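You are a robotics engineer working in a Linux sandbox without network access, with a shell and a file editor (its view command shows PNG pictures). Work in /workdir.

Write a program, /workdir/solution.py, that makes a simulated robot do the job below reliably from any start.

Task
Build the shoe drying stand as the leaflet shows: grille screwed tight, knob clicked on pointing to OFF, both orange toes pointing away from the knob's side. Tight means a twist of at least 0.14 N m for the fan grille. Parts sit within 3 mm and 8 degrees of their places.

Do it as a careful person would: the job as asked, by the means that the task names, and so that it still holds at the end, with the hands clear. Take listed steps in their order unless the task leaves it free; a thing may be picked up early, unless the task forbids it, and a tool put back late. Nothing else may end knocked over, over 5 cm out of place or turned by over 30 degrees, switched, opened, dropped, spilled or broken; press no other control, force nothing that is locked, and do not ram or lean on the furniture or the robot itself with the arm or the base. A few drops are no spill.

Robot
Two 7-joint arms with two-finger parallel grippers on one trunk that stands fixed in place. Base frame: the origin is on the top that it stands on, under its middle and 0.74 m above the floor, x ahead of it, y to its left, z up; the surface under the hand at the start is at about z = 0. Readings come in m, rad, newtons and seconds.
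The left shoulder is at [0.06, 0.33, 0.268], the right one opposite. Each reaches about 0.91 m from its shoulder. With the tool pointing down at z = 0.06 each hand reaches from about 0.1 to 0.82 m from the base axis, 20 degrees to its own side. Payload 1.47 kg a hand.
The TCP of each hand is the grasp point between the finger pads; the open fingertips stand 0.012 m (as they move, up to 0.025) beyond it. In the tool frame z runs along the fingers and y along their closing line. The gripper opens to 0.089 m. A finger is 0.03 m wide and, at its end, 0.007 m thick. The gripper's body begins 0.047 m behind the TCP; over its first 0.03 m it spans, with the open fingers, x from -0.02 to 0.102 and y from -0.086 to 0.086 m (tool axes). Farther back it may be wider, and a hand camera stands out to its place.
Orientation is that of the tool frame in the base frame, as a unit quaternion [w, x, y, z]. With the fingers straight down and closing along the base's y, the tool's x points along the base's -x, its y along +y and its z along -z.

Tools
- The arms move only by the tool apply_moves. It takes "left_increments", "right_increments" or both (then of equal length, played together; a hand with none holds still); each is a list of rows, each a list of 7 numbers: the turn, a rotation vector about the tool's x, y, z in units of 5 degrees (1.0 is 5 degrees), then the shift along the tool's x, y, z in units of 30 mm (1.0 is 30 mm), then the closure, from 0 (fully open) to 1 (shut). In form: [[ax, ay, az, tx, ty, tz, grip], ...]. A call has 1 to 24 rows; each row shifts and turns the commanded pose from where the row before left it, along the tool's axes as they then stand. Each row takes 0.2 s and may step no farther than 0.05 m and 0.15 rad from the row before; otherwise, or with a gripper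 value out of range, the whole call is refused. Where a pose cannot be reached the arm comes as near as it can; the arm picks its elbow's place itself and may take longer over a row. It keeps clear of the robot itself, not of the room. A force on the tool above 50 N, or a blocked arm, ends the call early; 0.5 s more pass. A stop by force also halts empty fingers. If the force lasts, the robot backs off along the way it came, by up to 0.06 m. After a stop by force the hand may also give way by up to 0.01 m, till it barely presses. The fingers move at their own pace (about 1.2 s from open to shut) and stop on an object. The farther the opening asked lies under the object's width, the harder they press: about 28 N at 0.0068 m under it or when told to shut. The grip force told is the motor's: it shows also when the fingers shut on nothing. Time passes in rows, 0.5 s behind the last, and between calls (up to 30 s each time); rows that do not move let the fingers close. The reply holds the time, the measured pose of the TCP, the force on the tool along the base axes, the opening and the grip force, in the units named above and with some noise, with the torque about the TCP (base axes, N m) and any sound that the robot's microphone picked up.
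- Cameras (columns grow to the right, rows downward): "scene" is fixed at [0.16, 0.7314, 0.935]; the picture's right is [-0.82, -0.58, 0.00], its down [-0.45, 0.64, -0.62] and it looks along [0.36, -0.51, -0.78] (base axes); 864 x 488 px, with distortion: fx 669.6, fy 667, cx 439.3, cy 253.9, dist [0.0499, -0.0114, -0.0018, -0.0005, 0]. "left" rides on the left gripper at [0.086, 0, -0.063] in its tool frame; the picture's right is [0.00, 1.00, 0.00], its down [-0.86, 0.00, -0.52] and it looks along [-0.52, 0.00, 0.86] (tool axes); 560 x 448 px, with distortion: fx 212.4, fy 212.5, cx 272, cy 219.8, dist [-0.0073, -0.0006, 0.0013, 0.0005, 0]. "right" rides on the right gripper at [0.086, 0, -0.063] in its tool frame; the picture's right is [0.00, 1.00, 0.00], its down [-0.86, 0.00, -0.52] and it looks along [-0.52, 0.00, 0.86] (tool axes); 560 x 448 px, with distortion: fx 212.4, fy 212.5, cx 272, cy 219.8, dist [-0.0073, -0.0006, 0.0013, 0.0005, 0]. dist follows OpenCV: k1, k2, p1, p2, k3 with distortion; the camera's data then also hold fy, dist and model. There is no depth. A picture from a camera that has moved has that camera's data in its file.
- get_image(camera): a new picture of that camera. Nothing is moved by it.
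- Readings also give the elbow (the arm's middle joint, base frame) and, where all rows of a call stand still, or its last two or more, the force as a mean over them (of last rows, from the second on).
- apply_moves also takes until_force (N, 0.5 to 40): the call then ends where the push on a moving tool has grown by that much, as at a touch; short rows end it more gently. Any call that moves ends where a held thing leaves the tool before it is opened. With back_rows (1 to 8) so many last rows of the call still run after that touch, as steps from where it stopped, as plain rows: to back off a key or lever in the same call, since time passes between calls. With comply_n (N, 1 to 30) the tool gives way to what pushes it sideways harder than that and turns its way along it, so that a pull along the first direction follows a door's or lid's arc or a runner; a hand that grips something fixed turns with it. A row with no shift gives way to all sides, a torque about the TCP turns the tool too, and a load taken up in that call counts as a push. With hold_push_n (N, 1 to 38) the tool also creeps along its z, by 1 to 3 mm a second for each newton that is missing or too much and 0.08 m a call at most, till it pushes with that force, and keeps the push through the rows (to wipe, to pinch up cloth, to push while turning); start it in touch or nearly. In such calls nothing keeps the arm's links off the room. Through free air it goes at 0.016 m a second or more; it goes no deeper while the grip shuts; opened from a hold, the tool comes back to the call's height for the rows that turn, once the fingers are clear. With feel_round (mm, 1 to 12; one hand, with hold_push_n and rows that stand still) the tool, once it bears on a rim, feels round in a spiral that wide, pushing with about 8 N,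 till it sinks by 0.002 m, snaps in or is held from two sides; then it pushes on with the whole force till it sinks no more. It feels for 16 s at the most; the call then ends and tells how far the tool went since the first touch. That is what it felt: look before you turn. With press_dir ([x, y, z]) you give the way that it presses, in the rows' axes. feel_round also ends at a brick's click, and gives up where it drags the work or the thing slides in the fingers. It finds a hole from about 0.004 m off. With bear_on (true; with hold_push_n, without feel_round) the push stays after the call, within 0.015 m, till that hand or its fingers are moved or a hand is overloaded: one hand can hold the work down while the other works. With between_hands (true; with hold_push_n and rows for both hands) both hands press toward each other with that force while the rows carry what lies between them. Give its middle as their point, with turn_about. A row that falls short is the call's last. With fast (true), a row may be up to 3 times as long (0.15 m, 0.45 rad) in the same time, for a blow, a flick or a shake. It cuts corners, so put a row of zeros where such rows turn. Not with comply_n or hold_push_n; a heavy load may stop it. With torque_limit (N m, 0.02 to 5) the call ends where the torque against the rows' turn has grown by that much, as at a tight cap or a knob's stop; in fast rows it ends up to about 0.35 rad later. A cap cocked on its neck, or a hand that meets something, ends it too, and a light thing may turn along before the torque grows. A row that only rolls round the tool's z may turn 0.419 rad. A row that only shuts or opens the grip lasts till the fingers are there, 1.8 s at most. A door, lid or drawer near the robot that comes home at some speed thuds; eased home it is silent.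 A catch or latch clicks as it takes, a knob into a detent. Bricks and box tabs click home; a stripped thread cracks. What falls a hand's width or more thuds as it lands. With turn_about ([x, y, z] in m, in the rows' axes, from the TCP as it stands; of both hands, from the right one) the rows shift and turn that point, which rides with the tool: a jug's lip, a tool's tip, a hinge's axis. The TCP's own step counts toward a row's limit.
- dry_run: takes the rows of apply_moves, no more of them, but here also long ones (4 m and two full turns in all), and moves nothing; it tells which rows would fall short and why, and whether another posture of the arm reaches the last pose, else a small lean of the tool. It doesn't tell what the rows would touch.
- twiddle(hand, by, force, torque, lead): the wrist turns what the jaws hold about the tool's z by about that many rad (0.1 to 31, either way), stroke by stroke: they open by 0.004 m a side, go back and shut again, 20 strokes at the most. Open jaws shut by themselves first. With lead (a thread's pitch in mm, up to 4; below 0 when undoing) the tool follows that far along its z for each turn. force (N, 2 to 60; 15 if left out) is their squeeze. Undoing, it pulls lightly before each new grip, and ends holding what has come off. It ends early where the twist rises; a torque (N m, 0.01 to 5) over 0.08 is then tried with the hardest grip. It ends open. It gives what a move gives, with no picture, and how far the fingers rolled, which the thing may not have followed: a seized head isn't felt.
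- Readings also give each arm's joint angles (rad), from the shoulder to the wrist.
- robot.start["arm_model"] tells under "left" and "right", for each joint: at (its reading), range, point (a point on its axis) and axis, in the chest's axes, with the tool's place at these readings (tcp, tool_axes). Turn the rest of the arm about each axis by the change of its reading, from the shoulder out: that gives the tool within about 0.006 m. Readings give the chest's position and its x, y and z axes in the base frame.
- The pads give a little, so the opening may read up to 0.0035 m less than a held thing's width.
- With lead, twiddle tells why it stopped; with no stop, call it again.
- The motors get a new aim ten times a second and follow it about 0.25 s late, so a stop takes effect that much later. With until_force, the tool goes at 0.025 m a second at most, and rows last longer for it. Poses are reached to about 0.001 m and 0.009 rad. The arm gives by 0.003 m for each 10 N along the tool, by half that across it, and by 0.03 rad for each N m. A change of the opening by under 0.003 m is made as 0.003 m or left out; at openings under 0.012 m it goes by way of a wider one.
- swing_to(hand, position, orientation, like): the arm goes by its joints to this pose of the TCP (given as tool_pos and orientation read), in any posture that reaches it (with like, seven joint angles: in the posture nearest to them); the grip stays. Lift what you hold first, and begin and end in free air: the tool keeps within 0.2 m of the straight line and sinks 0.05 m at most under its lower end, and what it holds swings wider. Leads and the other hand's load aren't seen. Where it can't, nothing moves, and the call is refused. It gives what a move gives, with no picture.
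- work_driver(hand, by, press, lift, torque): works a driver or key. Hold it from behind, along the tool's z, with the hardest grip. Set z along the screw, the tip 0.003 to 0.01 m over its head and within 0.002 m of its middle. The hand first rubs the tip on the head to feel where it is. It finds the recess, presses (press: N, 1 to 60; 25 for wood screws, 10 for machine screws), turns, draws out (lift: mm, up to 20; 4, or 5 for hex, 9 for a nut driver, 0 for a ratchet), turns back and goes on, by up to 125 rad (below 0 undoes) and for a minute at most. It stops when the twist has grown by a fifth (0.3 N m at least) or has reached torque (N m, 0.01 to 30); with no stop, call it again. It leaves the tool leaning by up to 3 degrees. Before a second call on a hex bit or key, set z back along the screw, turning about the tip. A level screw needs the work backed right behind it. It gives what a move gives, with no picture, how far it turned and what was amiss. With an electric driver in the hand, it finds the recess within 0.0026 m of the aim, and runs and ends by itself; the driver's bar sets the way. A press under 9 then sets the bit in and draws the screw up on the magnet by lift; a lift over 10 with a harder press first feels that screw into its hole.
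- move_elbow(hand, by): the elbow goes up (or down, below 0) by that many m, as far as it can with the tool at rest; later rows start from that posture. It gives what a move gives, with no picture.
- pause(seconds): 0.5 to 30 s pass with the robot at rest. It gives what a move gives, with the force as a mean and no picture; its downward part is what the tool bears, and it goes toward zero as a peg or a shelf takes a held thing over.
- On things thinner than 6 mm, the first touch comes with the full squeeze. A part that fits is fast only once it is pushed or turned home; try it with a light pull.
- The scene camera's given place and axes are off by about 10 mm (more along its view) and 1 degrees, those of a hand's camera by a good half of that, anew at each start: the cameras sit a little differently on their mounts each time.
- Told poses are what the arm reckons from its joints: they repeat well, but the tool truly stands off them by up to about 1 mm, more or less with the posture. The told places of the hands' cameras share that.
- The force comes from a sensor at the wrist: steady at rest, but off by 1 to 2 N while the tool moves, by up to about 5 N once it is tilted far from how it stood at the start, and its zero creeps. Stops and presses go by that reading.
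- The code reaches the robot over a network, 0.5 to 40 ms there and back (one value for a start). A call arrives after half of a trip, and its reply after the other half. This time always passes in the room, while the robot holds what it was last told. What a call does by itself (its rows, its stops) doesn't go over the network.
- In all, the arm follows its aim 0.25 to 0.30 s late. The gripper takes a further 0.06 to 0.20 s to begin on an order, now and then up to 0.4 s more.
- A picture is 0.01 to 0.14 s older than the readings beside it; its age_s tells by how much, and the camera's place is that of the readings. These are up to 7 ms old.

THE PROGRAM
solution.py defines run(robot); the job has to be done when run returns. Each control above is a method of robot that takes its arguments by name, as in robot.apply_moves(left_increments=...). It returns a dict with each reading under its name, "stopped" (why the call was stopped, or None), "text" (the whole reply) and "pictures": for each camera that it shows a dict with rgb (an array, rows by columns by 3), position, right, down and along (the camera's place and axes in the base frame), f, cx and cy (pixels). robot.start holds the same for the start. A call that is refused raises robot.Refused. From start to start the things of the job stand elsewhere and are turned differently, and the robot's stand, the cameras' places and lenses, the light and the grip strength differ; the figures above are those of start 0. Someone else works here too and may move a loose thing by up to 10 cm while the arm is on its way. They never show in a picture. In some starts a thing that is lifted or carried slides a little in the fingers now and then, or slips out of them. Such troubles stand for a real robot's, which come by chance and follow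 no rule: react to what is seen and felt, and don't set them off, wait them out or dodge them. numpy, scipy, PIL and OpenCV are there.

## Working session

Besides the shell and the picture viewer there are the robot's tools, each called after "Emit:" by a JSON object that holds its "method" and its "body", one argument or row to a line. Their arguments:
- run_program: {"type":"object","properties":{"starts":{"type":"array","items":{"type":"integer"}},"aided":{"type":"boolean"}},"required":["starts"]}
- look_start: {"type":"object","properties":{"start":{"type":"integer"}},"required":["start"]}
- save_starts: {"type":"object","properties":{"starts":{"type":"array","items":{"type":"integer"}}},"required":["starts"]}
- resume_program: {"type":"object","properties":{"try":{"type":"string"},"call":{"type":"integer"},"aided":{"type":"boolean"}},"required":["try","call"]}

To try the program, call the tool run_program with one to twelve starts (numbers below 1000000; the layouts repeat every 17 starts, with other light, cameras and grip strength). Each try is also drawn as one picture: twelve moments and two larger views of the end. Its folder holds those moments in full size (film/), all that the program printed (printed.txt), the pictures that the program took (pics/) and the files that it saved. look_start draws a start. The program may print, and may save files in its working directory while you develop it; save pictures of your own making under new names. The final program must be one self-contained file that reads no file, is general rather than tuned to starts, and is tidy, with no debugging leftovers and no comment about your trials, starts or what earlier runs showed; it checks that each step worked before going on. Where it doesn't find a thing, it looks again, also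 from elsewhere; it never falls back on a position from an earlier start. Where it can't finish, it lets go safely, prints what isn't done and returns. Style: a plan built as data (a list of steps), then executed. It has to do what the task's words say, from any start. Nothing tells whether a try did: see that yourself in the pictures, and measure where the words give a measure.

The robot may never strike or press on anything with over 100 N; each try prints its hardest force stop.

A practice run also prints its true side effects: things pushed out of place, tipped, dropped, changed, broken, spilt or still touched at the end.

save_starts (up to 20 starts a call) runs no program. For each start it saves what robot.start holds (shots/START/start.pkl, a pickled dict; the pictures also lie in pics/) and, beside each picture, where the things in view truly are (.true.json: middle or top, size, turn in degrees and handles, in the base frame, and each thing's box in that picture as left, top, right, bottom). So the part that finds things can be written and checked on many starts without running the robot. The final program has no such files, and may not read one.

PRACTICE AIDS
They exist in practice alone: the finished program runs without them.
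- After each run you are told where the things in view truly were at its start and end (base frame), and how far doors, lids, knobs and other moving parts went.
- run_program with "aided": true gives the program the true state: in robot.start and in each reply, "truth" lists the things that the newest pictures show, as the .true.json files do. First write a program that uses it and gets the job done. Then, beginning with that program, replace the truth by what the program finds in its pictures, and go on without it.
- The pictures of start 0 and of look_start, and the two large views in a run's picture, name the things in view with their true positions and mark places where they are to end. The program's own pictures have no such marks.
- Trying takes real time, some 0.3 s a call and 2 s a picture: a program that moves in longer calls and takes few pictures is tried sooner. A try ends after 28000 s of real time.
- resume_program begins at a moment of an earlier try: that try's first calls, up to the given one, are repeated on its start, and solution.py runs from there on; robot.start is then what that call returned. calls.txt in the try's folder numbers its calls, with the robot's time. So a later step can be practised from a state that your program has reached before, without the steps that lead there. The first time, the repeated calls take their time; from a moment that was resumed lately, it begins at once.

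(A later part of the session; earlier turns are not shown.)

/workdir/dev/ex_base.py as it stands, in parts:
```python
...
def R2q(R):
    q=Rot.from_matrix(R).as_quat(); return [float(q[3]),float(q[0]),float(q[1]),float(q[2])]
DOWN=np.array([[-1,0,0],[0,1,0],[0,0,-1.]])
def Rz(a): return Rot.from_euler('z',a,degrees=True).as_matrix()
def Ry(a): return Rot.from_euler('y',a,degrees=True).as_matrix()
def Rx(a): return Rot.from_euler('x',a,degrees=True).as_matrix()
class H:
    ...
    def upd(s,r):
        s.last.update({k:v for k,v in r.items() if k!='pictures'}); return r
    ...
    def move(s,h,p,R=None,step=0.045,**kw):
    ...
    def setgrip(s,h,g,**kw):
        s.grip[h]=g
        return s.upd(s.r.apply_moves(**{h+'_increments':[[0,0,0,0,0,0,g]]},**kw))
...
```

View /workdir/pics/m.jpg

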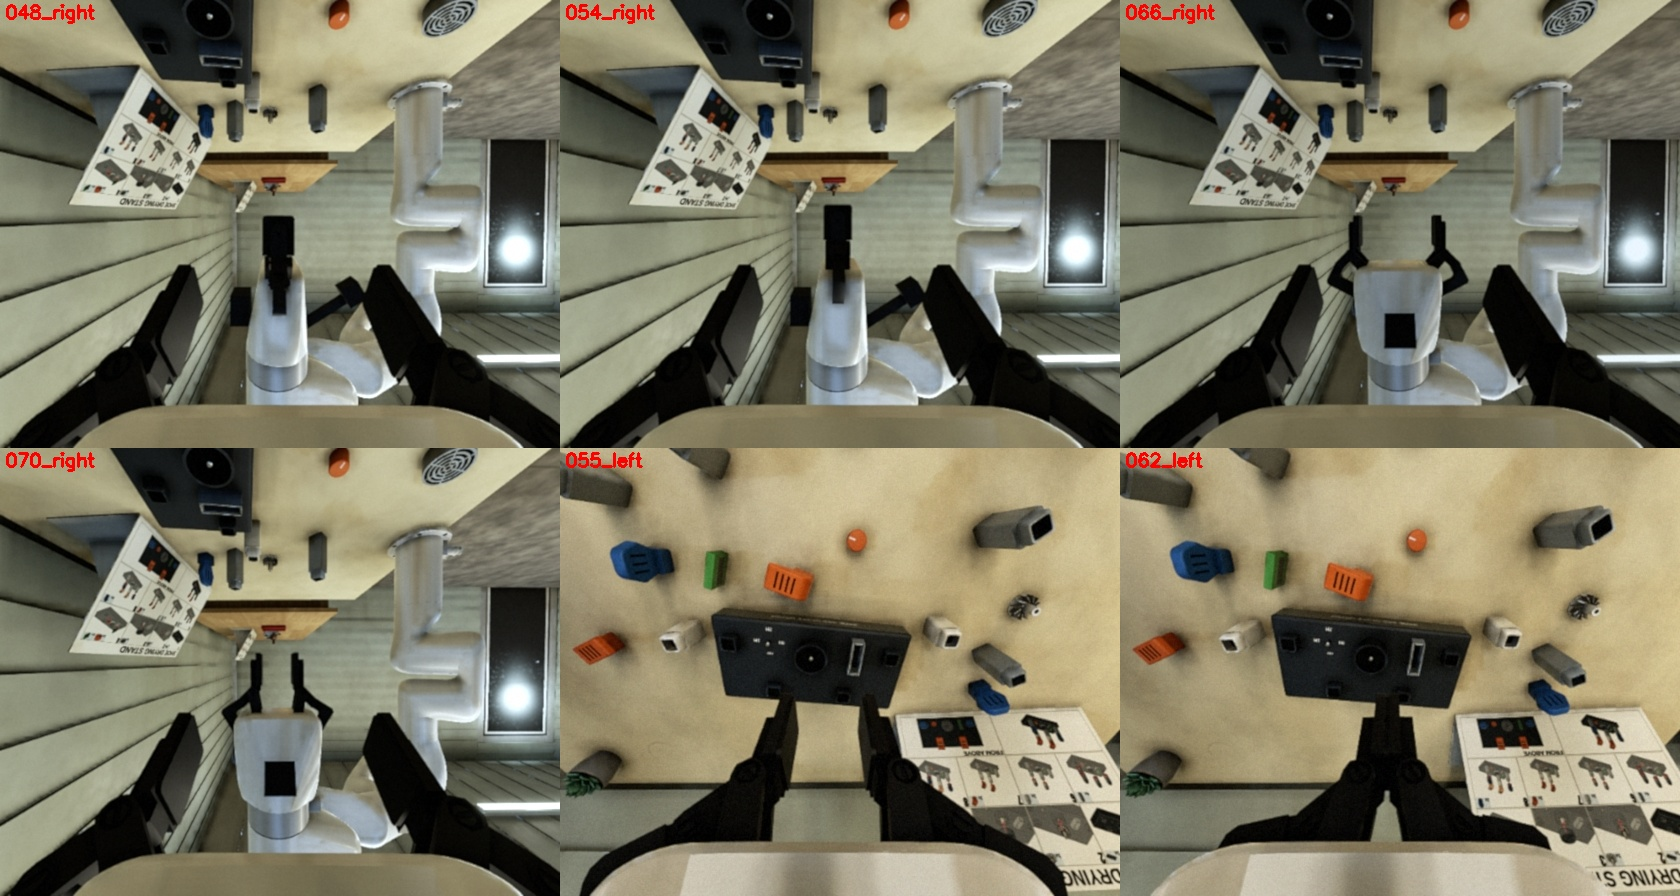

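```bash
cd /workdir; cat dev/ex_base.py > solution.py; cat >> solution.py <<'E'
def run(robot):
    h=H(robot); T=robot.start['truth']; log=[]
    def pic(c,tag):
        r=h.pic(c); log.append(dict(tag=tag,cam=c,pic=r['pictures'][c],state={k:v for k,v in h.last.items() if k not in('pictures','arm_model')},truth=r.get('truth')))
    Rr=Rz(90)@Ry(-60)@DOWN
    h.move('left',[0.40,0.2,0.30],DOWN)
    h.upd(robot.swing_to(hand='right',position=[0.40,-0.17,0.33],orientation=R2q(Rr)))
    for name,near,off,per,z,w in [('long air duct',(0.3,0.31),0,90,0.085,0.06),('short air duct',(0.45,0.27),0,90,0.06,0.06),('shoe nozzle',(0.36,0.02),90,180,0.05,0.06),('glove paddle',(0.58,0.39),0,180,0.07,0.04),('fan wheel',(0.4,0.4),0,10,0.048,0.03),('odor filter',(0.3,0),90,180,0.055,0.04),('fan grille',(0,0),0,10,0.03,0.088),('timer knob',(0,0),0,180,0.032,0.05)]:
        t=min([t for t in T if t['name']==name],key=lambda t:np.hypot(t['centre'][0]-near[0],t['centre'][1]-near[1]))
        psi=(t['yaw']+off+25)%per-25 if per>10 else 0
        x,y=t['centre'][:2]; R=Rz(psi)@DOWN
        h.grip['left']=0
        h.move('left',[x,y,0.2],R); pic('left',name+' high')
        h.move('left',[x,y,z+0.07],R); pic('left',name+' hover')
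        h.grip['left']=1-w/0.0889; h.setgrip('left',1-w/0.0889)
        h.move('left',[x,y,z],R,step=0.02); pic('left',name+' around')
        r=h.setgrip('left',1); print(name,psi,r['left_opening'],r['left_grip_force'],r['left_ft_force'],r['left_torque']); pic('left',name+' shut')
        r=h.move('left',[x,y,0.2],R); print('  lifted',r['left_ft_force'],r['left_opening']); pic('left',name+' lifted')
        zs=0.287+z-t['centre'][2]
        h.move('left',[0.40,0.05,zs],DOWN)
        for yaw in (0,45,90,170):
            h.move('left',[0.40,-0.10,zs],Rz(yaw)@DOWN); pic('right',f'{name} side {yaw}')
        h.move('left',[0.40,-0.08,zs],Rz(90)@DOWN)
        Rt=Rx(-65)@Rz(90)@DOWN
        h.move('left',np.array([0.40,-0.135,0.27])-Rt[:,2]*z,Rt); pic('right',f'{name} under'); print('  ',h.err)
        h.move('left',[0.40,0.05,zs],Rz(90)@DOWN)
        h.move('left',[x,y,0.2],R)
        h.move('left',[x,y,z+0.01],R)
        h.move('left',[x,y,z-0.002],R,until_force=4)
        h.setgrip('left',1-w/0.0889)
        h.move('left',[x,y,0.2],R)
    pickle.dump(log,open('log.pkl','wb'))
E
```

```text
(no output)
```

Emit:
{"method": "run_program", "body": {
  "starts": [0],
  "aided": true
}}

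```text
start 0: the program ran to its end; ended at 284 s after 234 calls; force stops 0; side effects: none; picture: runs/005_start0/film.png
truly, at the start (base frame, m): drying stand base middle [0.504, 0.044, 0.039], turned -97.0 degrees; long air duct middle [0.301, 0.311, 0.048], turned 38.0 degrees; long air duct middle [0.218, -0.067, 0.048], turned 143.0 degrees; long air duct middle [0.503, 0.373, 0.048], turned -61.0 degrees; long air duct middle [0.246, -0.208, 0.048], turned 141.0 degrees; short air duct middle [0.447, 0.265, 0.036], turned 178.0 degrees; shoe nozzle middle [0.363, 0.02, 0.029], turned 158.0 degrees; glove paddle middle [0.584, 0.39, 0.04], turned -71.0 degrees; short air duct middle [0.448, -0.169, 0.036], turned -86.0 degrees; shoe nozzle middle [0.466, -0.321, 0.029], turned 21.0 degrees; glove paddle middle [0.334, -0.183, 0.04], turned -9.0 degrees; fan wheel middle [0.412, 0.41, 0.017], turned 48.0 degrees; odor filter middle [0.347, -0.09, 0.023], turned 68.0 degrees; fan grille middle [0.166, 0.112, 0.011], turned 49.0 degrees; timer knob middle [0.312, 0.119, 0.009], turned 160.0 degrees
truly, at the end (base frame, m): drying stand base middle [0.504, 0.044, 0.039], turned -97.0 degrees; long air duct middle [0.302, 0.311, 0.048], turned 38.0 degrees; long air duct middle [0.218, -0.067, 0.048], turned 143.0 degrees; long air duct middle [0.503, 0.373, 0.048], turned -61.0 degrees; long air duct middle [0.246, -0.208, 0.048], turned 141.0 degrees; short air duct middle [0.447, 0.264, 0.036], turned 178.0 degrees; shoe nozzle middle [0.365, 0.02, 0.029], turned 158.0 degrees; glove paddle middle [0.586, 0.39, 0.04], turned -71.0 degrees; short air duct middle [0.448, -0.169, 0.036], turned -86.0 degrees; shoe nozzle middle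 [0.466, -0.321, 0.029], turned 21.0 degrees; glove paddle middle [0.334, -0.183, 0.04], turned -9.0 degrees; fan wheel middle [0.412, 0.41, 0.017], turned 48.0 degrees; odor filter middle [0.347, -0.09, 0.023], turned 68.0 degrees; fan grille middle [0.166, 0.111, 0.011], turned 49.0 degrees; timer knob middle [0.313, 0.119, 0.009], turned 160.0 degrees
long air duct 38.0 0.0338 27.7 [-0.1, -0.3, 0.0] [0.06, -0.01, -0.01]
  lifted [0.3, 0.1, -0.7] 0.0338
   (array([-0.4,  0.5, -0.1]), array([-0.11,  0.16,  0.09]))
stopped stopped in row 1 (left hand): the force on the tool changed by as much as was asked; the commanded pose now lies on the row's line, as far along as the tool got
short air duct -2.0 0.0338 27.6 [-0.5, -0.1, 0.3] [-0.01, -0.04, 0.0]
  lifted [0.0, 0.1, -0.6] 0.0338
   (array([-0.5, -0.4,  0.3]), array([-0.11, -0.29, -0.01]))
stopped stopped in row 1 (left hand): the force on the tool changed by as much as was asked; the commanded pose now lies on the row's line, as far along as the tool got
shoe nozzle 68.0 0.0338 27.8 [-0.1, -0.6, 2.1] [0.02, 0.02, 0.0]
  lifted [-0.2, -0.1, -0.2] 0.0338
   (array([-1.8, -0.4,  0.4]), array([-0.29, -0.02,  0.11]))
glove paddle 109.0 0.016 28.5 [-0.2, 0.1, 0.0] [-0.02, -0.01, 0.0]
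  lifted [-0.2, -0.1, -0.2] 0.016
   (array([-0.3, -0.3,  0.5]), array([-0.29,  0.25, -0.06]))
fan wheel 0 0.0141 27.7 [0.0, -0.1, 0.0] [0.02, 0.01, -0.01]
  lifted [-0.2, -0.2, -0.3] 0.0141
   (array([ 0.8, -0.3,  0.5]), array([ 0.25, -0.29, -0.01]))
stopped stopped in row 1 (left hand): the force on the tool changed by as much as was asked; the commanded pose now lies on the row's line, as far along as the tool got
odor filter -22.0 0.0122 28.3 [-0.1, 0.0, 0.0] [0.0, -0.01, 0.0]
  lifted [-0.4, 0.1, -0.1] 0.0122
   (array([-0.3,  0.5, -0. ]), array([ 0.  , -0.23,  0.24]))
fan grille 0 0.0593 26.9 [-0.1, 0.0, 0.2] [-0.01, -0.02, 0.0]
  lifted [-0.3, -0.4, -0.3] 0.0593
   (array([-0.5, -0.1,  0.4]), array([-0.22,  0.09, -0.16]))
stopped stopped in row 1 (left hand): the force on the tool changed by as much as was asked; the commanded pose now lies on the row's line, as far along as the tool got
timer knob -20.0 0.0281 27.6 [-0.3, 0.0, 0.1] [-0.01, -0.05, 0.01]
  lifted [-0.4, 0.2, -0.8] 0.0281
   (array([ 0.5, -0. ,  1.2]), array([ 0.18, -0.27,  0.17]))
```

```bash
cd /workdir; cat > dev/u.py <<'E'
import numpy as np,cv2,pickle,json,glob
def grid(ims,cols):
    h=max(i.shape[0] for i in ims);w=max(i.shape[1] for i in ims)
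    ims=[cv2.copyMakeBorder(i,0,h-i.shape[0],0,w-i.shape[1],0) for i in ims]
    while len(ims)%cols: ims.append(ims[0]*0)
    return np.vstack([np.hstack(ims[i:i+cols]) for i in range(0,len(ims),cols)])
def save(f,im): cv2.imwrite(f,np.ascontiguousarray(im[:,:,::-1]))
def gam(im,g=0.6): return (255*(im/255.)**g).astype(np.uint8)
E
python3 -c "
import sys;sys.path.insert(0,'dev')
from u import *
L=pickle.load(open('runs/005_start0/log.pkl','rb'))
ims=[]
for l in L:
    if l['cam']=='right':
        ims.append(cv2.resize(gam(l['pic']['rgb'][100:340,180:380],0.7),None,fx=1.6,fy=1.6,interpolation=cv2.INTER_CUBIC))
save('pics/m.jpg',grid(ims[:20],5));save('pics/m2.jpg',grid(ims[20:],5))
"
```

```text
(no output)
```

View /workdir/pics/m.jpg

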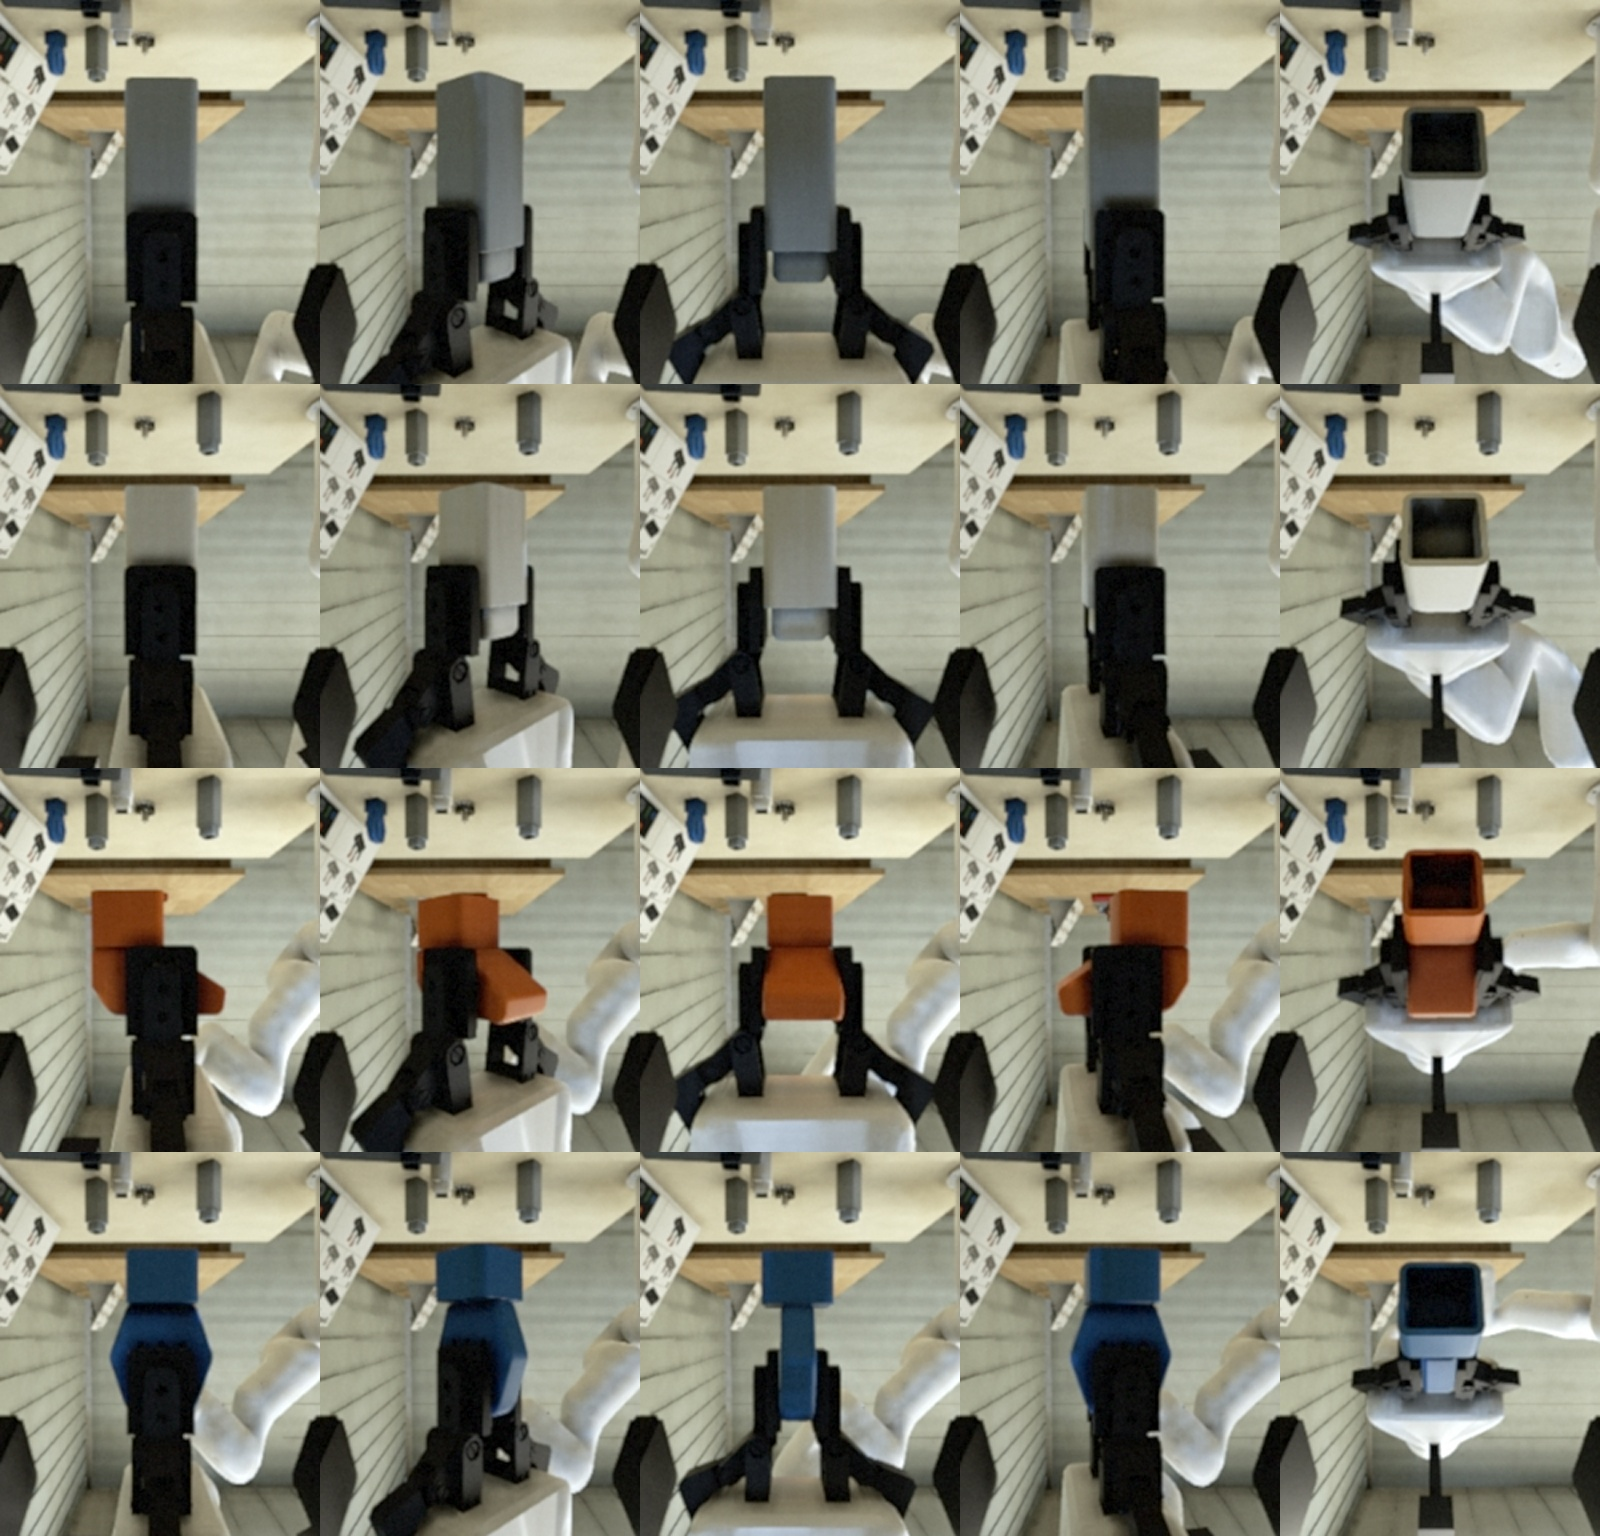

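View /workdir/pics/m2.jpg

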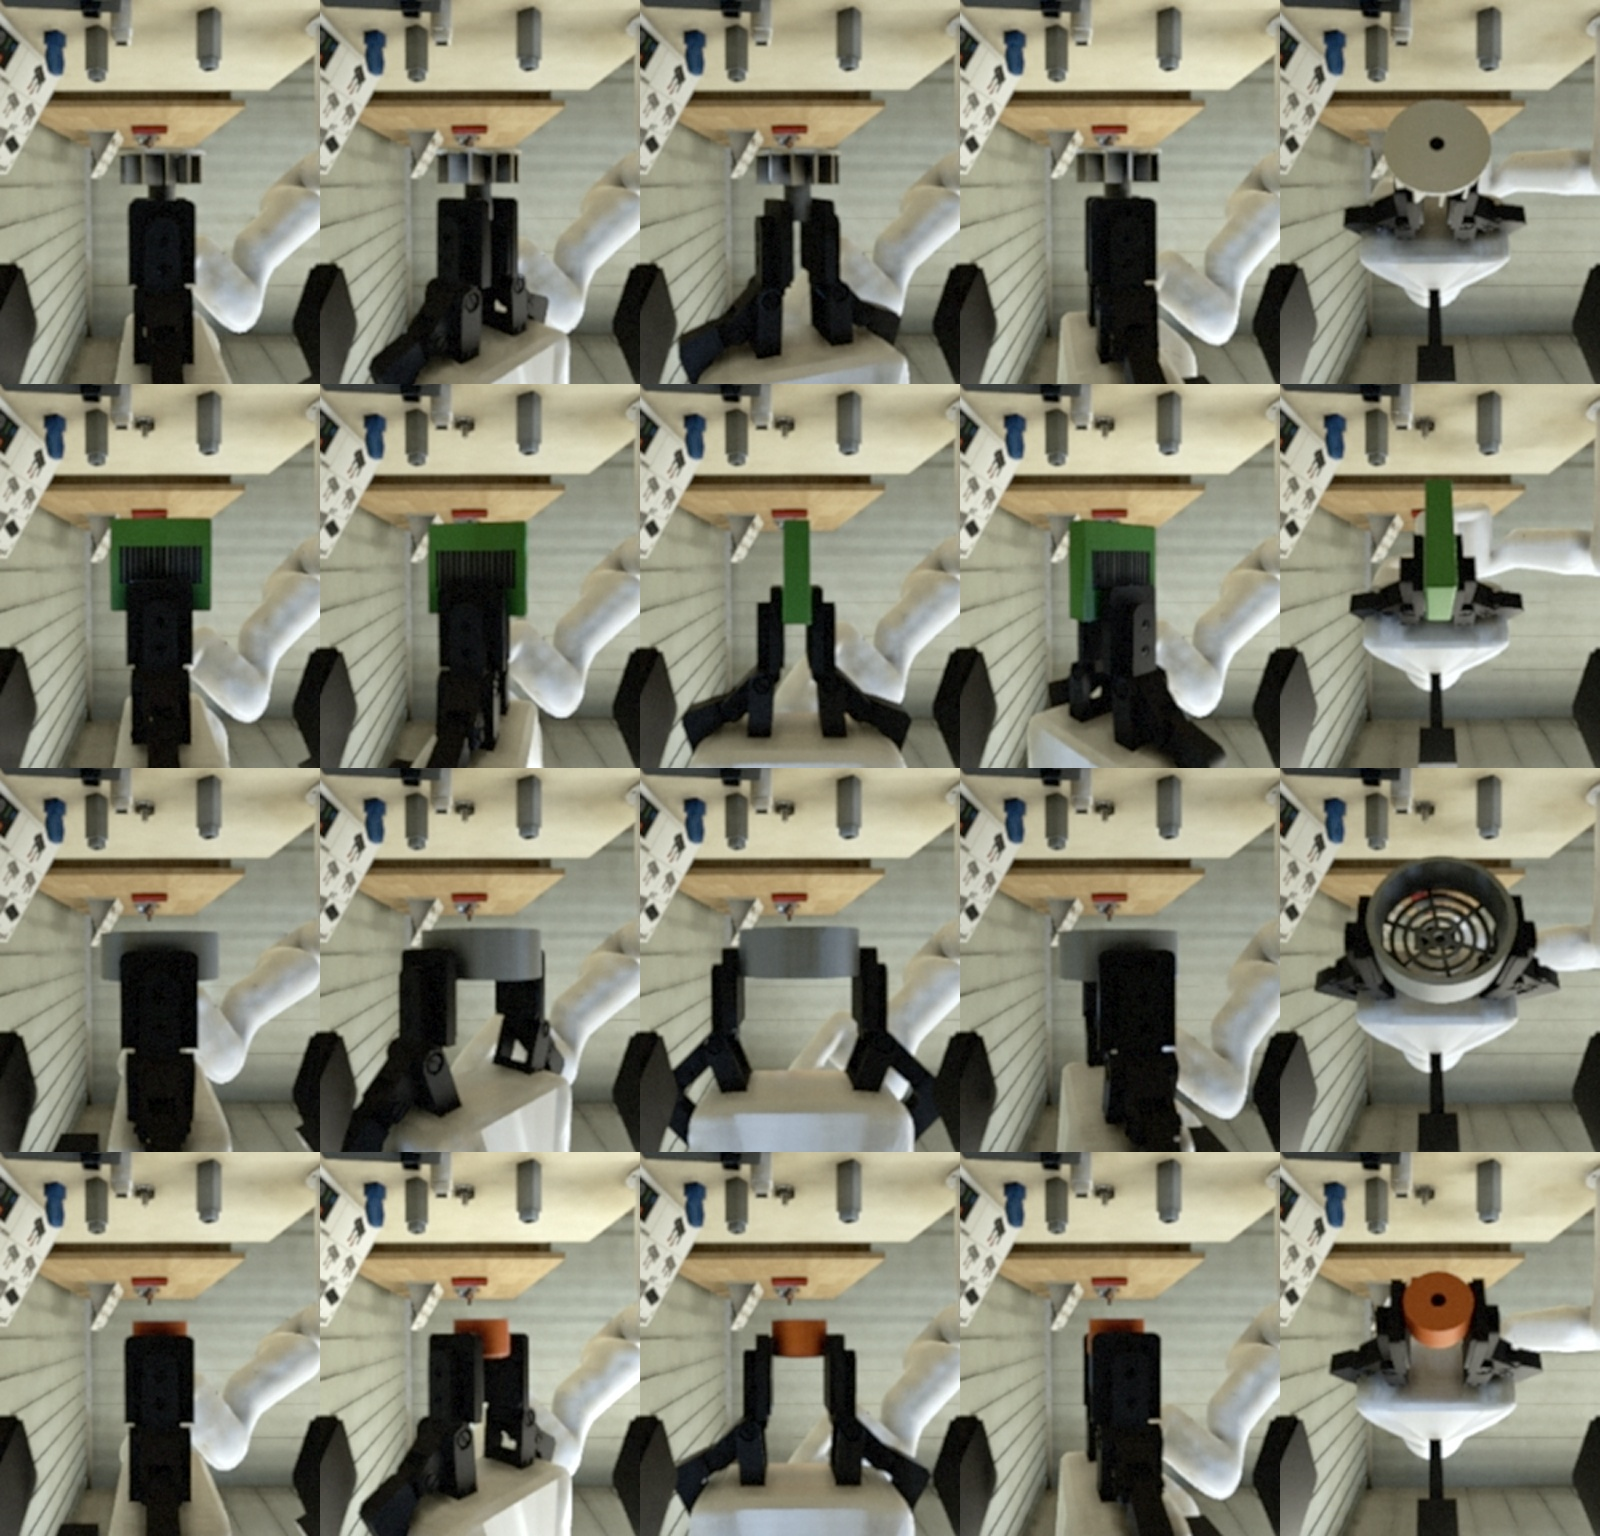

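```bash
cd /workdir; python3 -c "
import sys;sys.path.insert(0,'dev')
from u import *
L=pickle.load(open('runs/005_start0/log.pkl','rb'))
rows=[]
for suf in ('hover','shut','lifted'):
    rows+= [cv2.resize(l['pic']['rgb'][140:400,200:360],None,fx=1.55,fy=1.55,interpolation=cv2.INTER_CUBIC) for l in L if l['tag'].endswith(suf)]
save('pics/m.jpg',grid(rows,8))
"
```

```text
(no output)
```

View /workdir/pics/m.jpg

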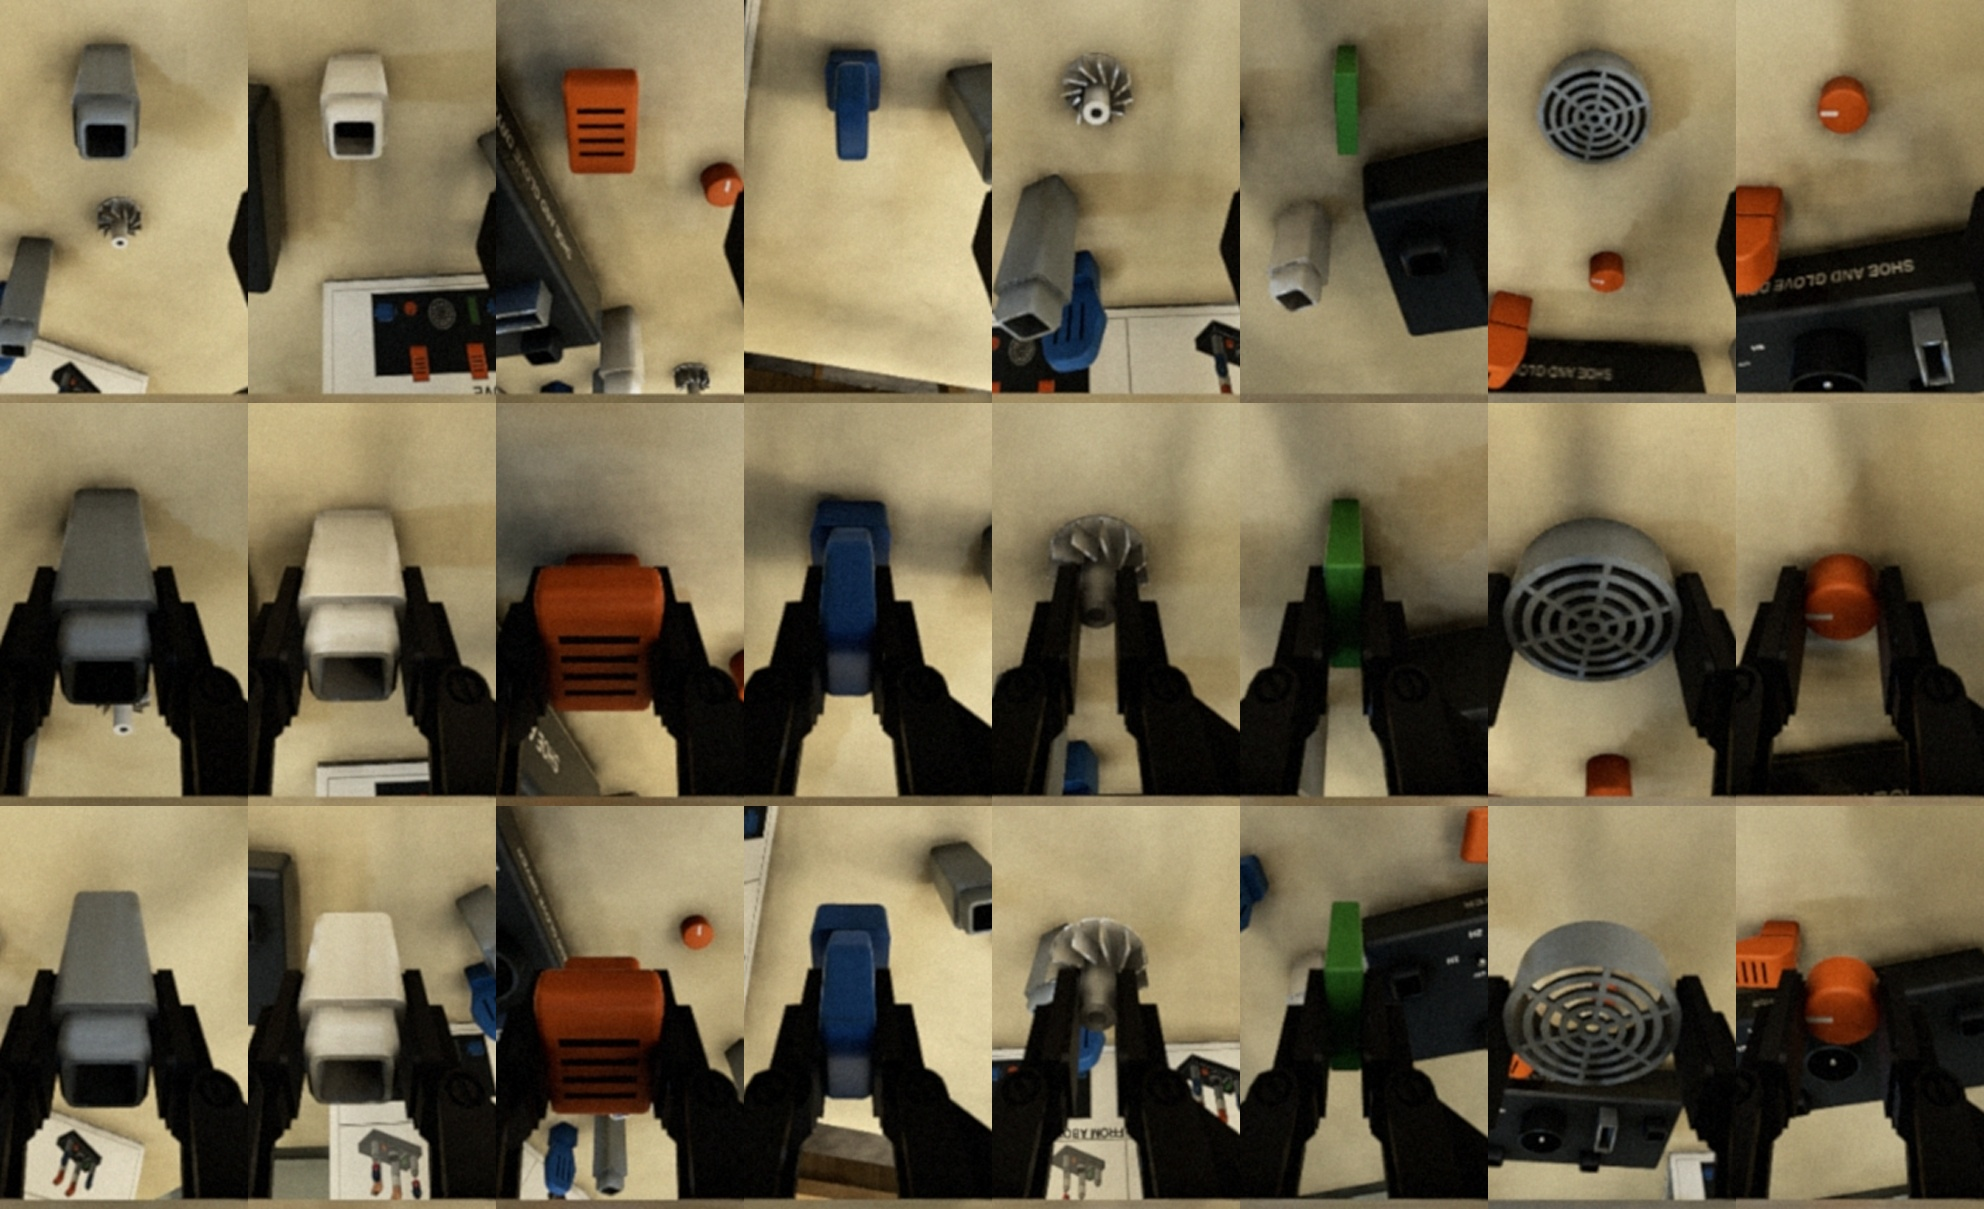

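```bash
cd /workdir; cat >> dev/u.py <<'E'
from scipy.spatial.transform import Rotation as Rot
def loadpic(f):
    d=json.load(open(f[:-4]+'.json'));d['rgb']=cv2.imread(f)[:,:,::-1].copy();return d
def SE(R=np.eye(3),p=(0,0,0)):
    T=np.eye(4);T[:3,:3]=R;T[:3,3]=p;return T
def tw(x): return SE(Rot.from_rotvec(x[3:6]).as_matrix(),x[:3])
def camT(p): return SE(Rot.from_matrix(np.array([p['right'],p['down'],p['along']]).T).as_matrix(),p['position'])
def KK(p): return np.array([[p['f'],0,p['cx']],[0,p['fy'],p['cy']],[0,0,1.]]),np.array(p['dist'],float)
def proj(p,T,X):
    Xc=(X-T[:3,3])@T[:3,:3];K,d=KK(p)
    return cv2.projectPoints(Xc.reshape(-1,3),np.zeros(3),np.zeros(3),K,d)[0].reshape(X.shape[:-1]+(2,))
def rect(p,T,F,xr,yr,res):
    x,y=np.meshgrid(np.arange(xr[0],xr[1]+res/2,res),np.arange(yr[1],yr[0]-res/2,-res))
    X=np.stack([x,y,0*x],-1)@F[:3,:3].T+F[:3,3]
    uv=proj(p,T,X).astype(np.float32)
    return cv2.remap(p['rgb'],uv[...,0],uv[...,1],cv2.INTER_CUBIC)
E
cat > dev/ba.py <<'E'
import sys;sys.path.insert(0,'dev')
from u import *
from scipy.optimize import least_squares
L=pickle.load(open('runs/005_start0/log.pkl','rb'))
pics=[('left',loadpic(f)) for f in sorted(glob.glob('runs/003_start0/pics/*_left.png'))]
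pics+=[('right',loadpic(f)) for f in ['runs/003_start0/pics/000_right.png','runs/004_start0/pics/048_right.png']]
pics+=[(l['cam'],l['pic']) for l in L if l['tag'].split()[-1] in('high','hover','around') or l['tag'] in('timer knob side 0',)]
sift=cv2.SIFT_create(contrastThreshold=0.02);F=[]
for h,p in pics:
    g=cv2.cvtColor(p['rgb'],cv2.COLOR_RGB2GRAY);k,d=sift.detectAndCompute(g,None)
    uv=np.float64([x.pt for x in k])-0.25;sz=np.array([x.size for x in k]);m=(sz<8)&(uv[:,1]<390)
    F.append((cv2.undistortPoints(uv[m][:,None],*KK(p))[:,0],d[m]))
M=[]
for i in range(len(pics)):
  for j in range(i):
    if np.linalg.norm(np.subtract(pics[i][1]['position'],pics[j][1]['position']))<0.02: continue
    ms=[a for a,b in cv2.BFMatcher().knnMatch(F[i][1],F[j][1],k=2) if a.distance<0.65*b.distance]
    for a in ms:
        if np.linalg.norm(F[i][0][a.queryIdx]-F[j][0][a.trainIdx])>0.02: M.append([i,j,*F[i][0][a.queryIdx],*F[j][0][a.trainIdx]])
M=np.array(M);I=M[:,0].astype(int);J=M[:,1].astype(int);T0=np.array([camT(p) for h,p in pics]);hh=np.array([h=='right' for h,p in pics])*1
def res(x,m):
    T=T0@np.array([tw(x[:6]),tw(x[6:12])])[hh];s=1+x[12]
    a=np.einsum('nij,nj->ni',T[I[m],:3,:3],np.c_[M[m,2:4]*s,np.ones(m.sum())]);b=np.einsum('nij,nj->ni',T[J[m],:3,:3],np.c_[M[m,4:6]*s,np.ones(m.sum())])
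    t=T[I[m],:3,3]-T[J[m],:3,3];na=np.cross(t,a);nb=np.cross(t,b)
    return 212*(np.cross(a,b)*t).sum(1)/np.sqrt((na**2).sum(1)+(nb**2).sum(1))
x=np.zeros(13);m=np.ones(len(M),bool)
for th in (12,5,2,1.5):
    m=abs(res(x,np.ones(len(M),bool)))<th
    x=least_squares(lambda x:np.r_[res(x,m),x[:12]*20],x,loss='cauchy',f_scale=th/4).x
    print(m.sum(),len(M),(hh[I[m]]|hh[J[m]]).sum(),np.median(abs(res(x,m))),np.round(x*1000,1))
np.save('dev/cal0.npy',x)
E
python3 dev/ba.py
```

```text
3222 7304 717 0.6203821309546527 [ 3.2  1.8 -6.  -3.3 -1.   2.8 -5.9  2.5 -3.8  1.7 -1.1  0.3 -5.1]
2670 7304 621 0.41836995226317547 [ 3.2  1.9 -5.3 -3.3 -0.6  3.7 -4.5 -0.6 -3.6 -7.2 -5.   0.7 -0.1]
2333 7304 574 0.34112131356189784 [ 3.3  2.1 -5.3 -3.2 -1.1  3.5 -3.9 -1.1 -3.7 -8.7 -6.4  0.9  0.8]
2197 7304 552 0.3138671326574631 [ 3.3  2.1 -5.3 -3.2 -1.1  3.4 -3.9 -1.2 -3.9 -9.  -6.6  1.   0.6]
```

```bash
cd /workdir; cat > dev/t.py <<'E'
import sys;sys.path.insert(0,'dev')
from u import *
x=np.load('dev/cal0.npy');P='runs/003_start0/pics/'
B=SE(Rot.from_euler('z',-97,degrees=True).as_matrix(),[.504,.044,0])
ps=[loadpic(P+f'{n:03d}_left.png') for n in (6,9,11,13,16,18,21,25)]
Ts=[camT(p)@tw(x[:6]) for p in ps]
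def stack(z,xr,yr,res):
    a=np.array([rect(p,T,B@SE(p=(0,0,z)),xr,yr,res) for p,T in zip(ps,Ts)]).astype(np.float32)
    a[a.sum(-1)==0]=np.nan;return a
# height of features by agreement
def best(xr,yr,zs):
    sc=[]
    for z in zs:
        a=np.nan_to_num(stack(z,xr,yr,0.0005).mean(-1));a=np.array([cv2.GaussianBlur(i,(0,0),1)-cv2.GaussianBlur(i,(0,0),4) for i in a]);sc.append((np.median(a,0)[6:-6,6:-6]**2).mean())
    return zs[np.argmax(sc)]
zs=np.arange(0.036,0.085,0.0005)
for n,xr,yr in [('2H',(.055,.085),(-.08,-.06)),('OFF',(.055,.085),(-.03,-.01)),('shaft',(.06,.08),(-.055,-.035)),('pin',(-.01,.01),(-.04,-.02)),('slot',(-.09,-.055),(-.07,0)),('ring',(-.035,.035),(-.016,.006)),('spig',(-.08,-.04),(.025,.065))]: print(n,best(xr,yr,zs))
ims=[]
for z in (0.045,0.06,0.068):
    im=gam(np.nan_to_num(np.nanmedian(stack(z,(-.17,.17),(-.09,.09),0.00025),0)),0.5)
    for t in range(-17,18): cv2.putText(im,str(t),(int((t+17)*40)-5,715),0,0.4,(255,0,0));im[690:700,min((t+17)*40,1360)]=(255,0,0)
    for t in range(-9,10): cv2.putText(im,str(t),(12,int((9-t)*40)+4),0,0.4,(255,0,0));im[min((9-t)*40,720),:10]=(255,0,0)
    ims.append(im)
save('pics/m.jpg',np.vstack(ims))
E
python3 dev/t.py 2>/dev/null
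```

```text
2H 0.05250000000000001
OFF 0.05250000000000001
shaft 0.06300000000000003
pin 0.07450000000000004
slot 0.07250000000000004
ring 0.07850000000000004
spig 0.06950000000000003
```

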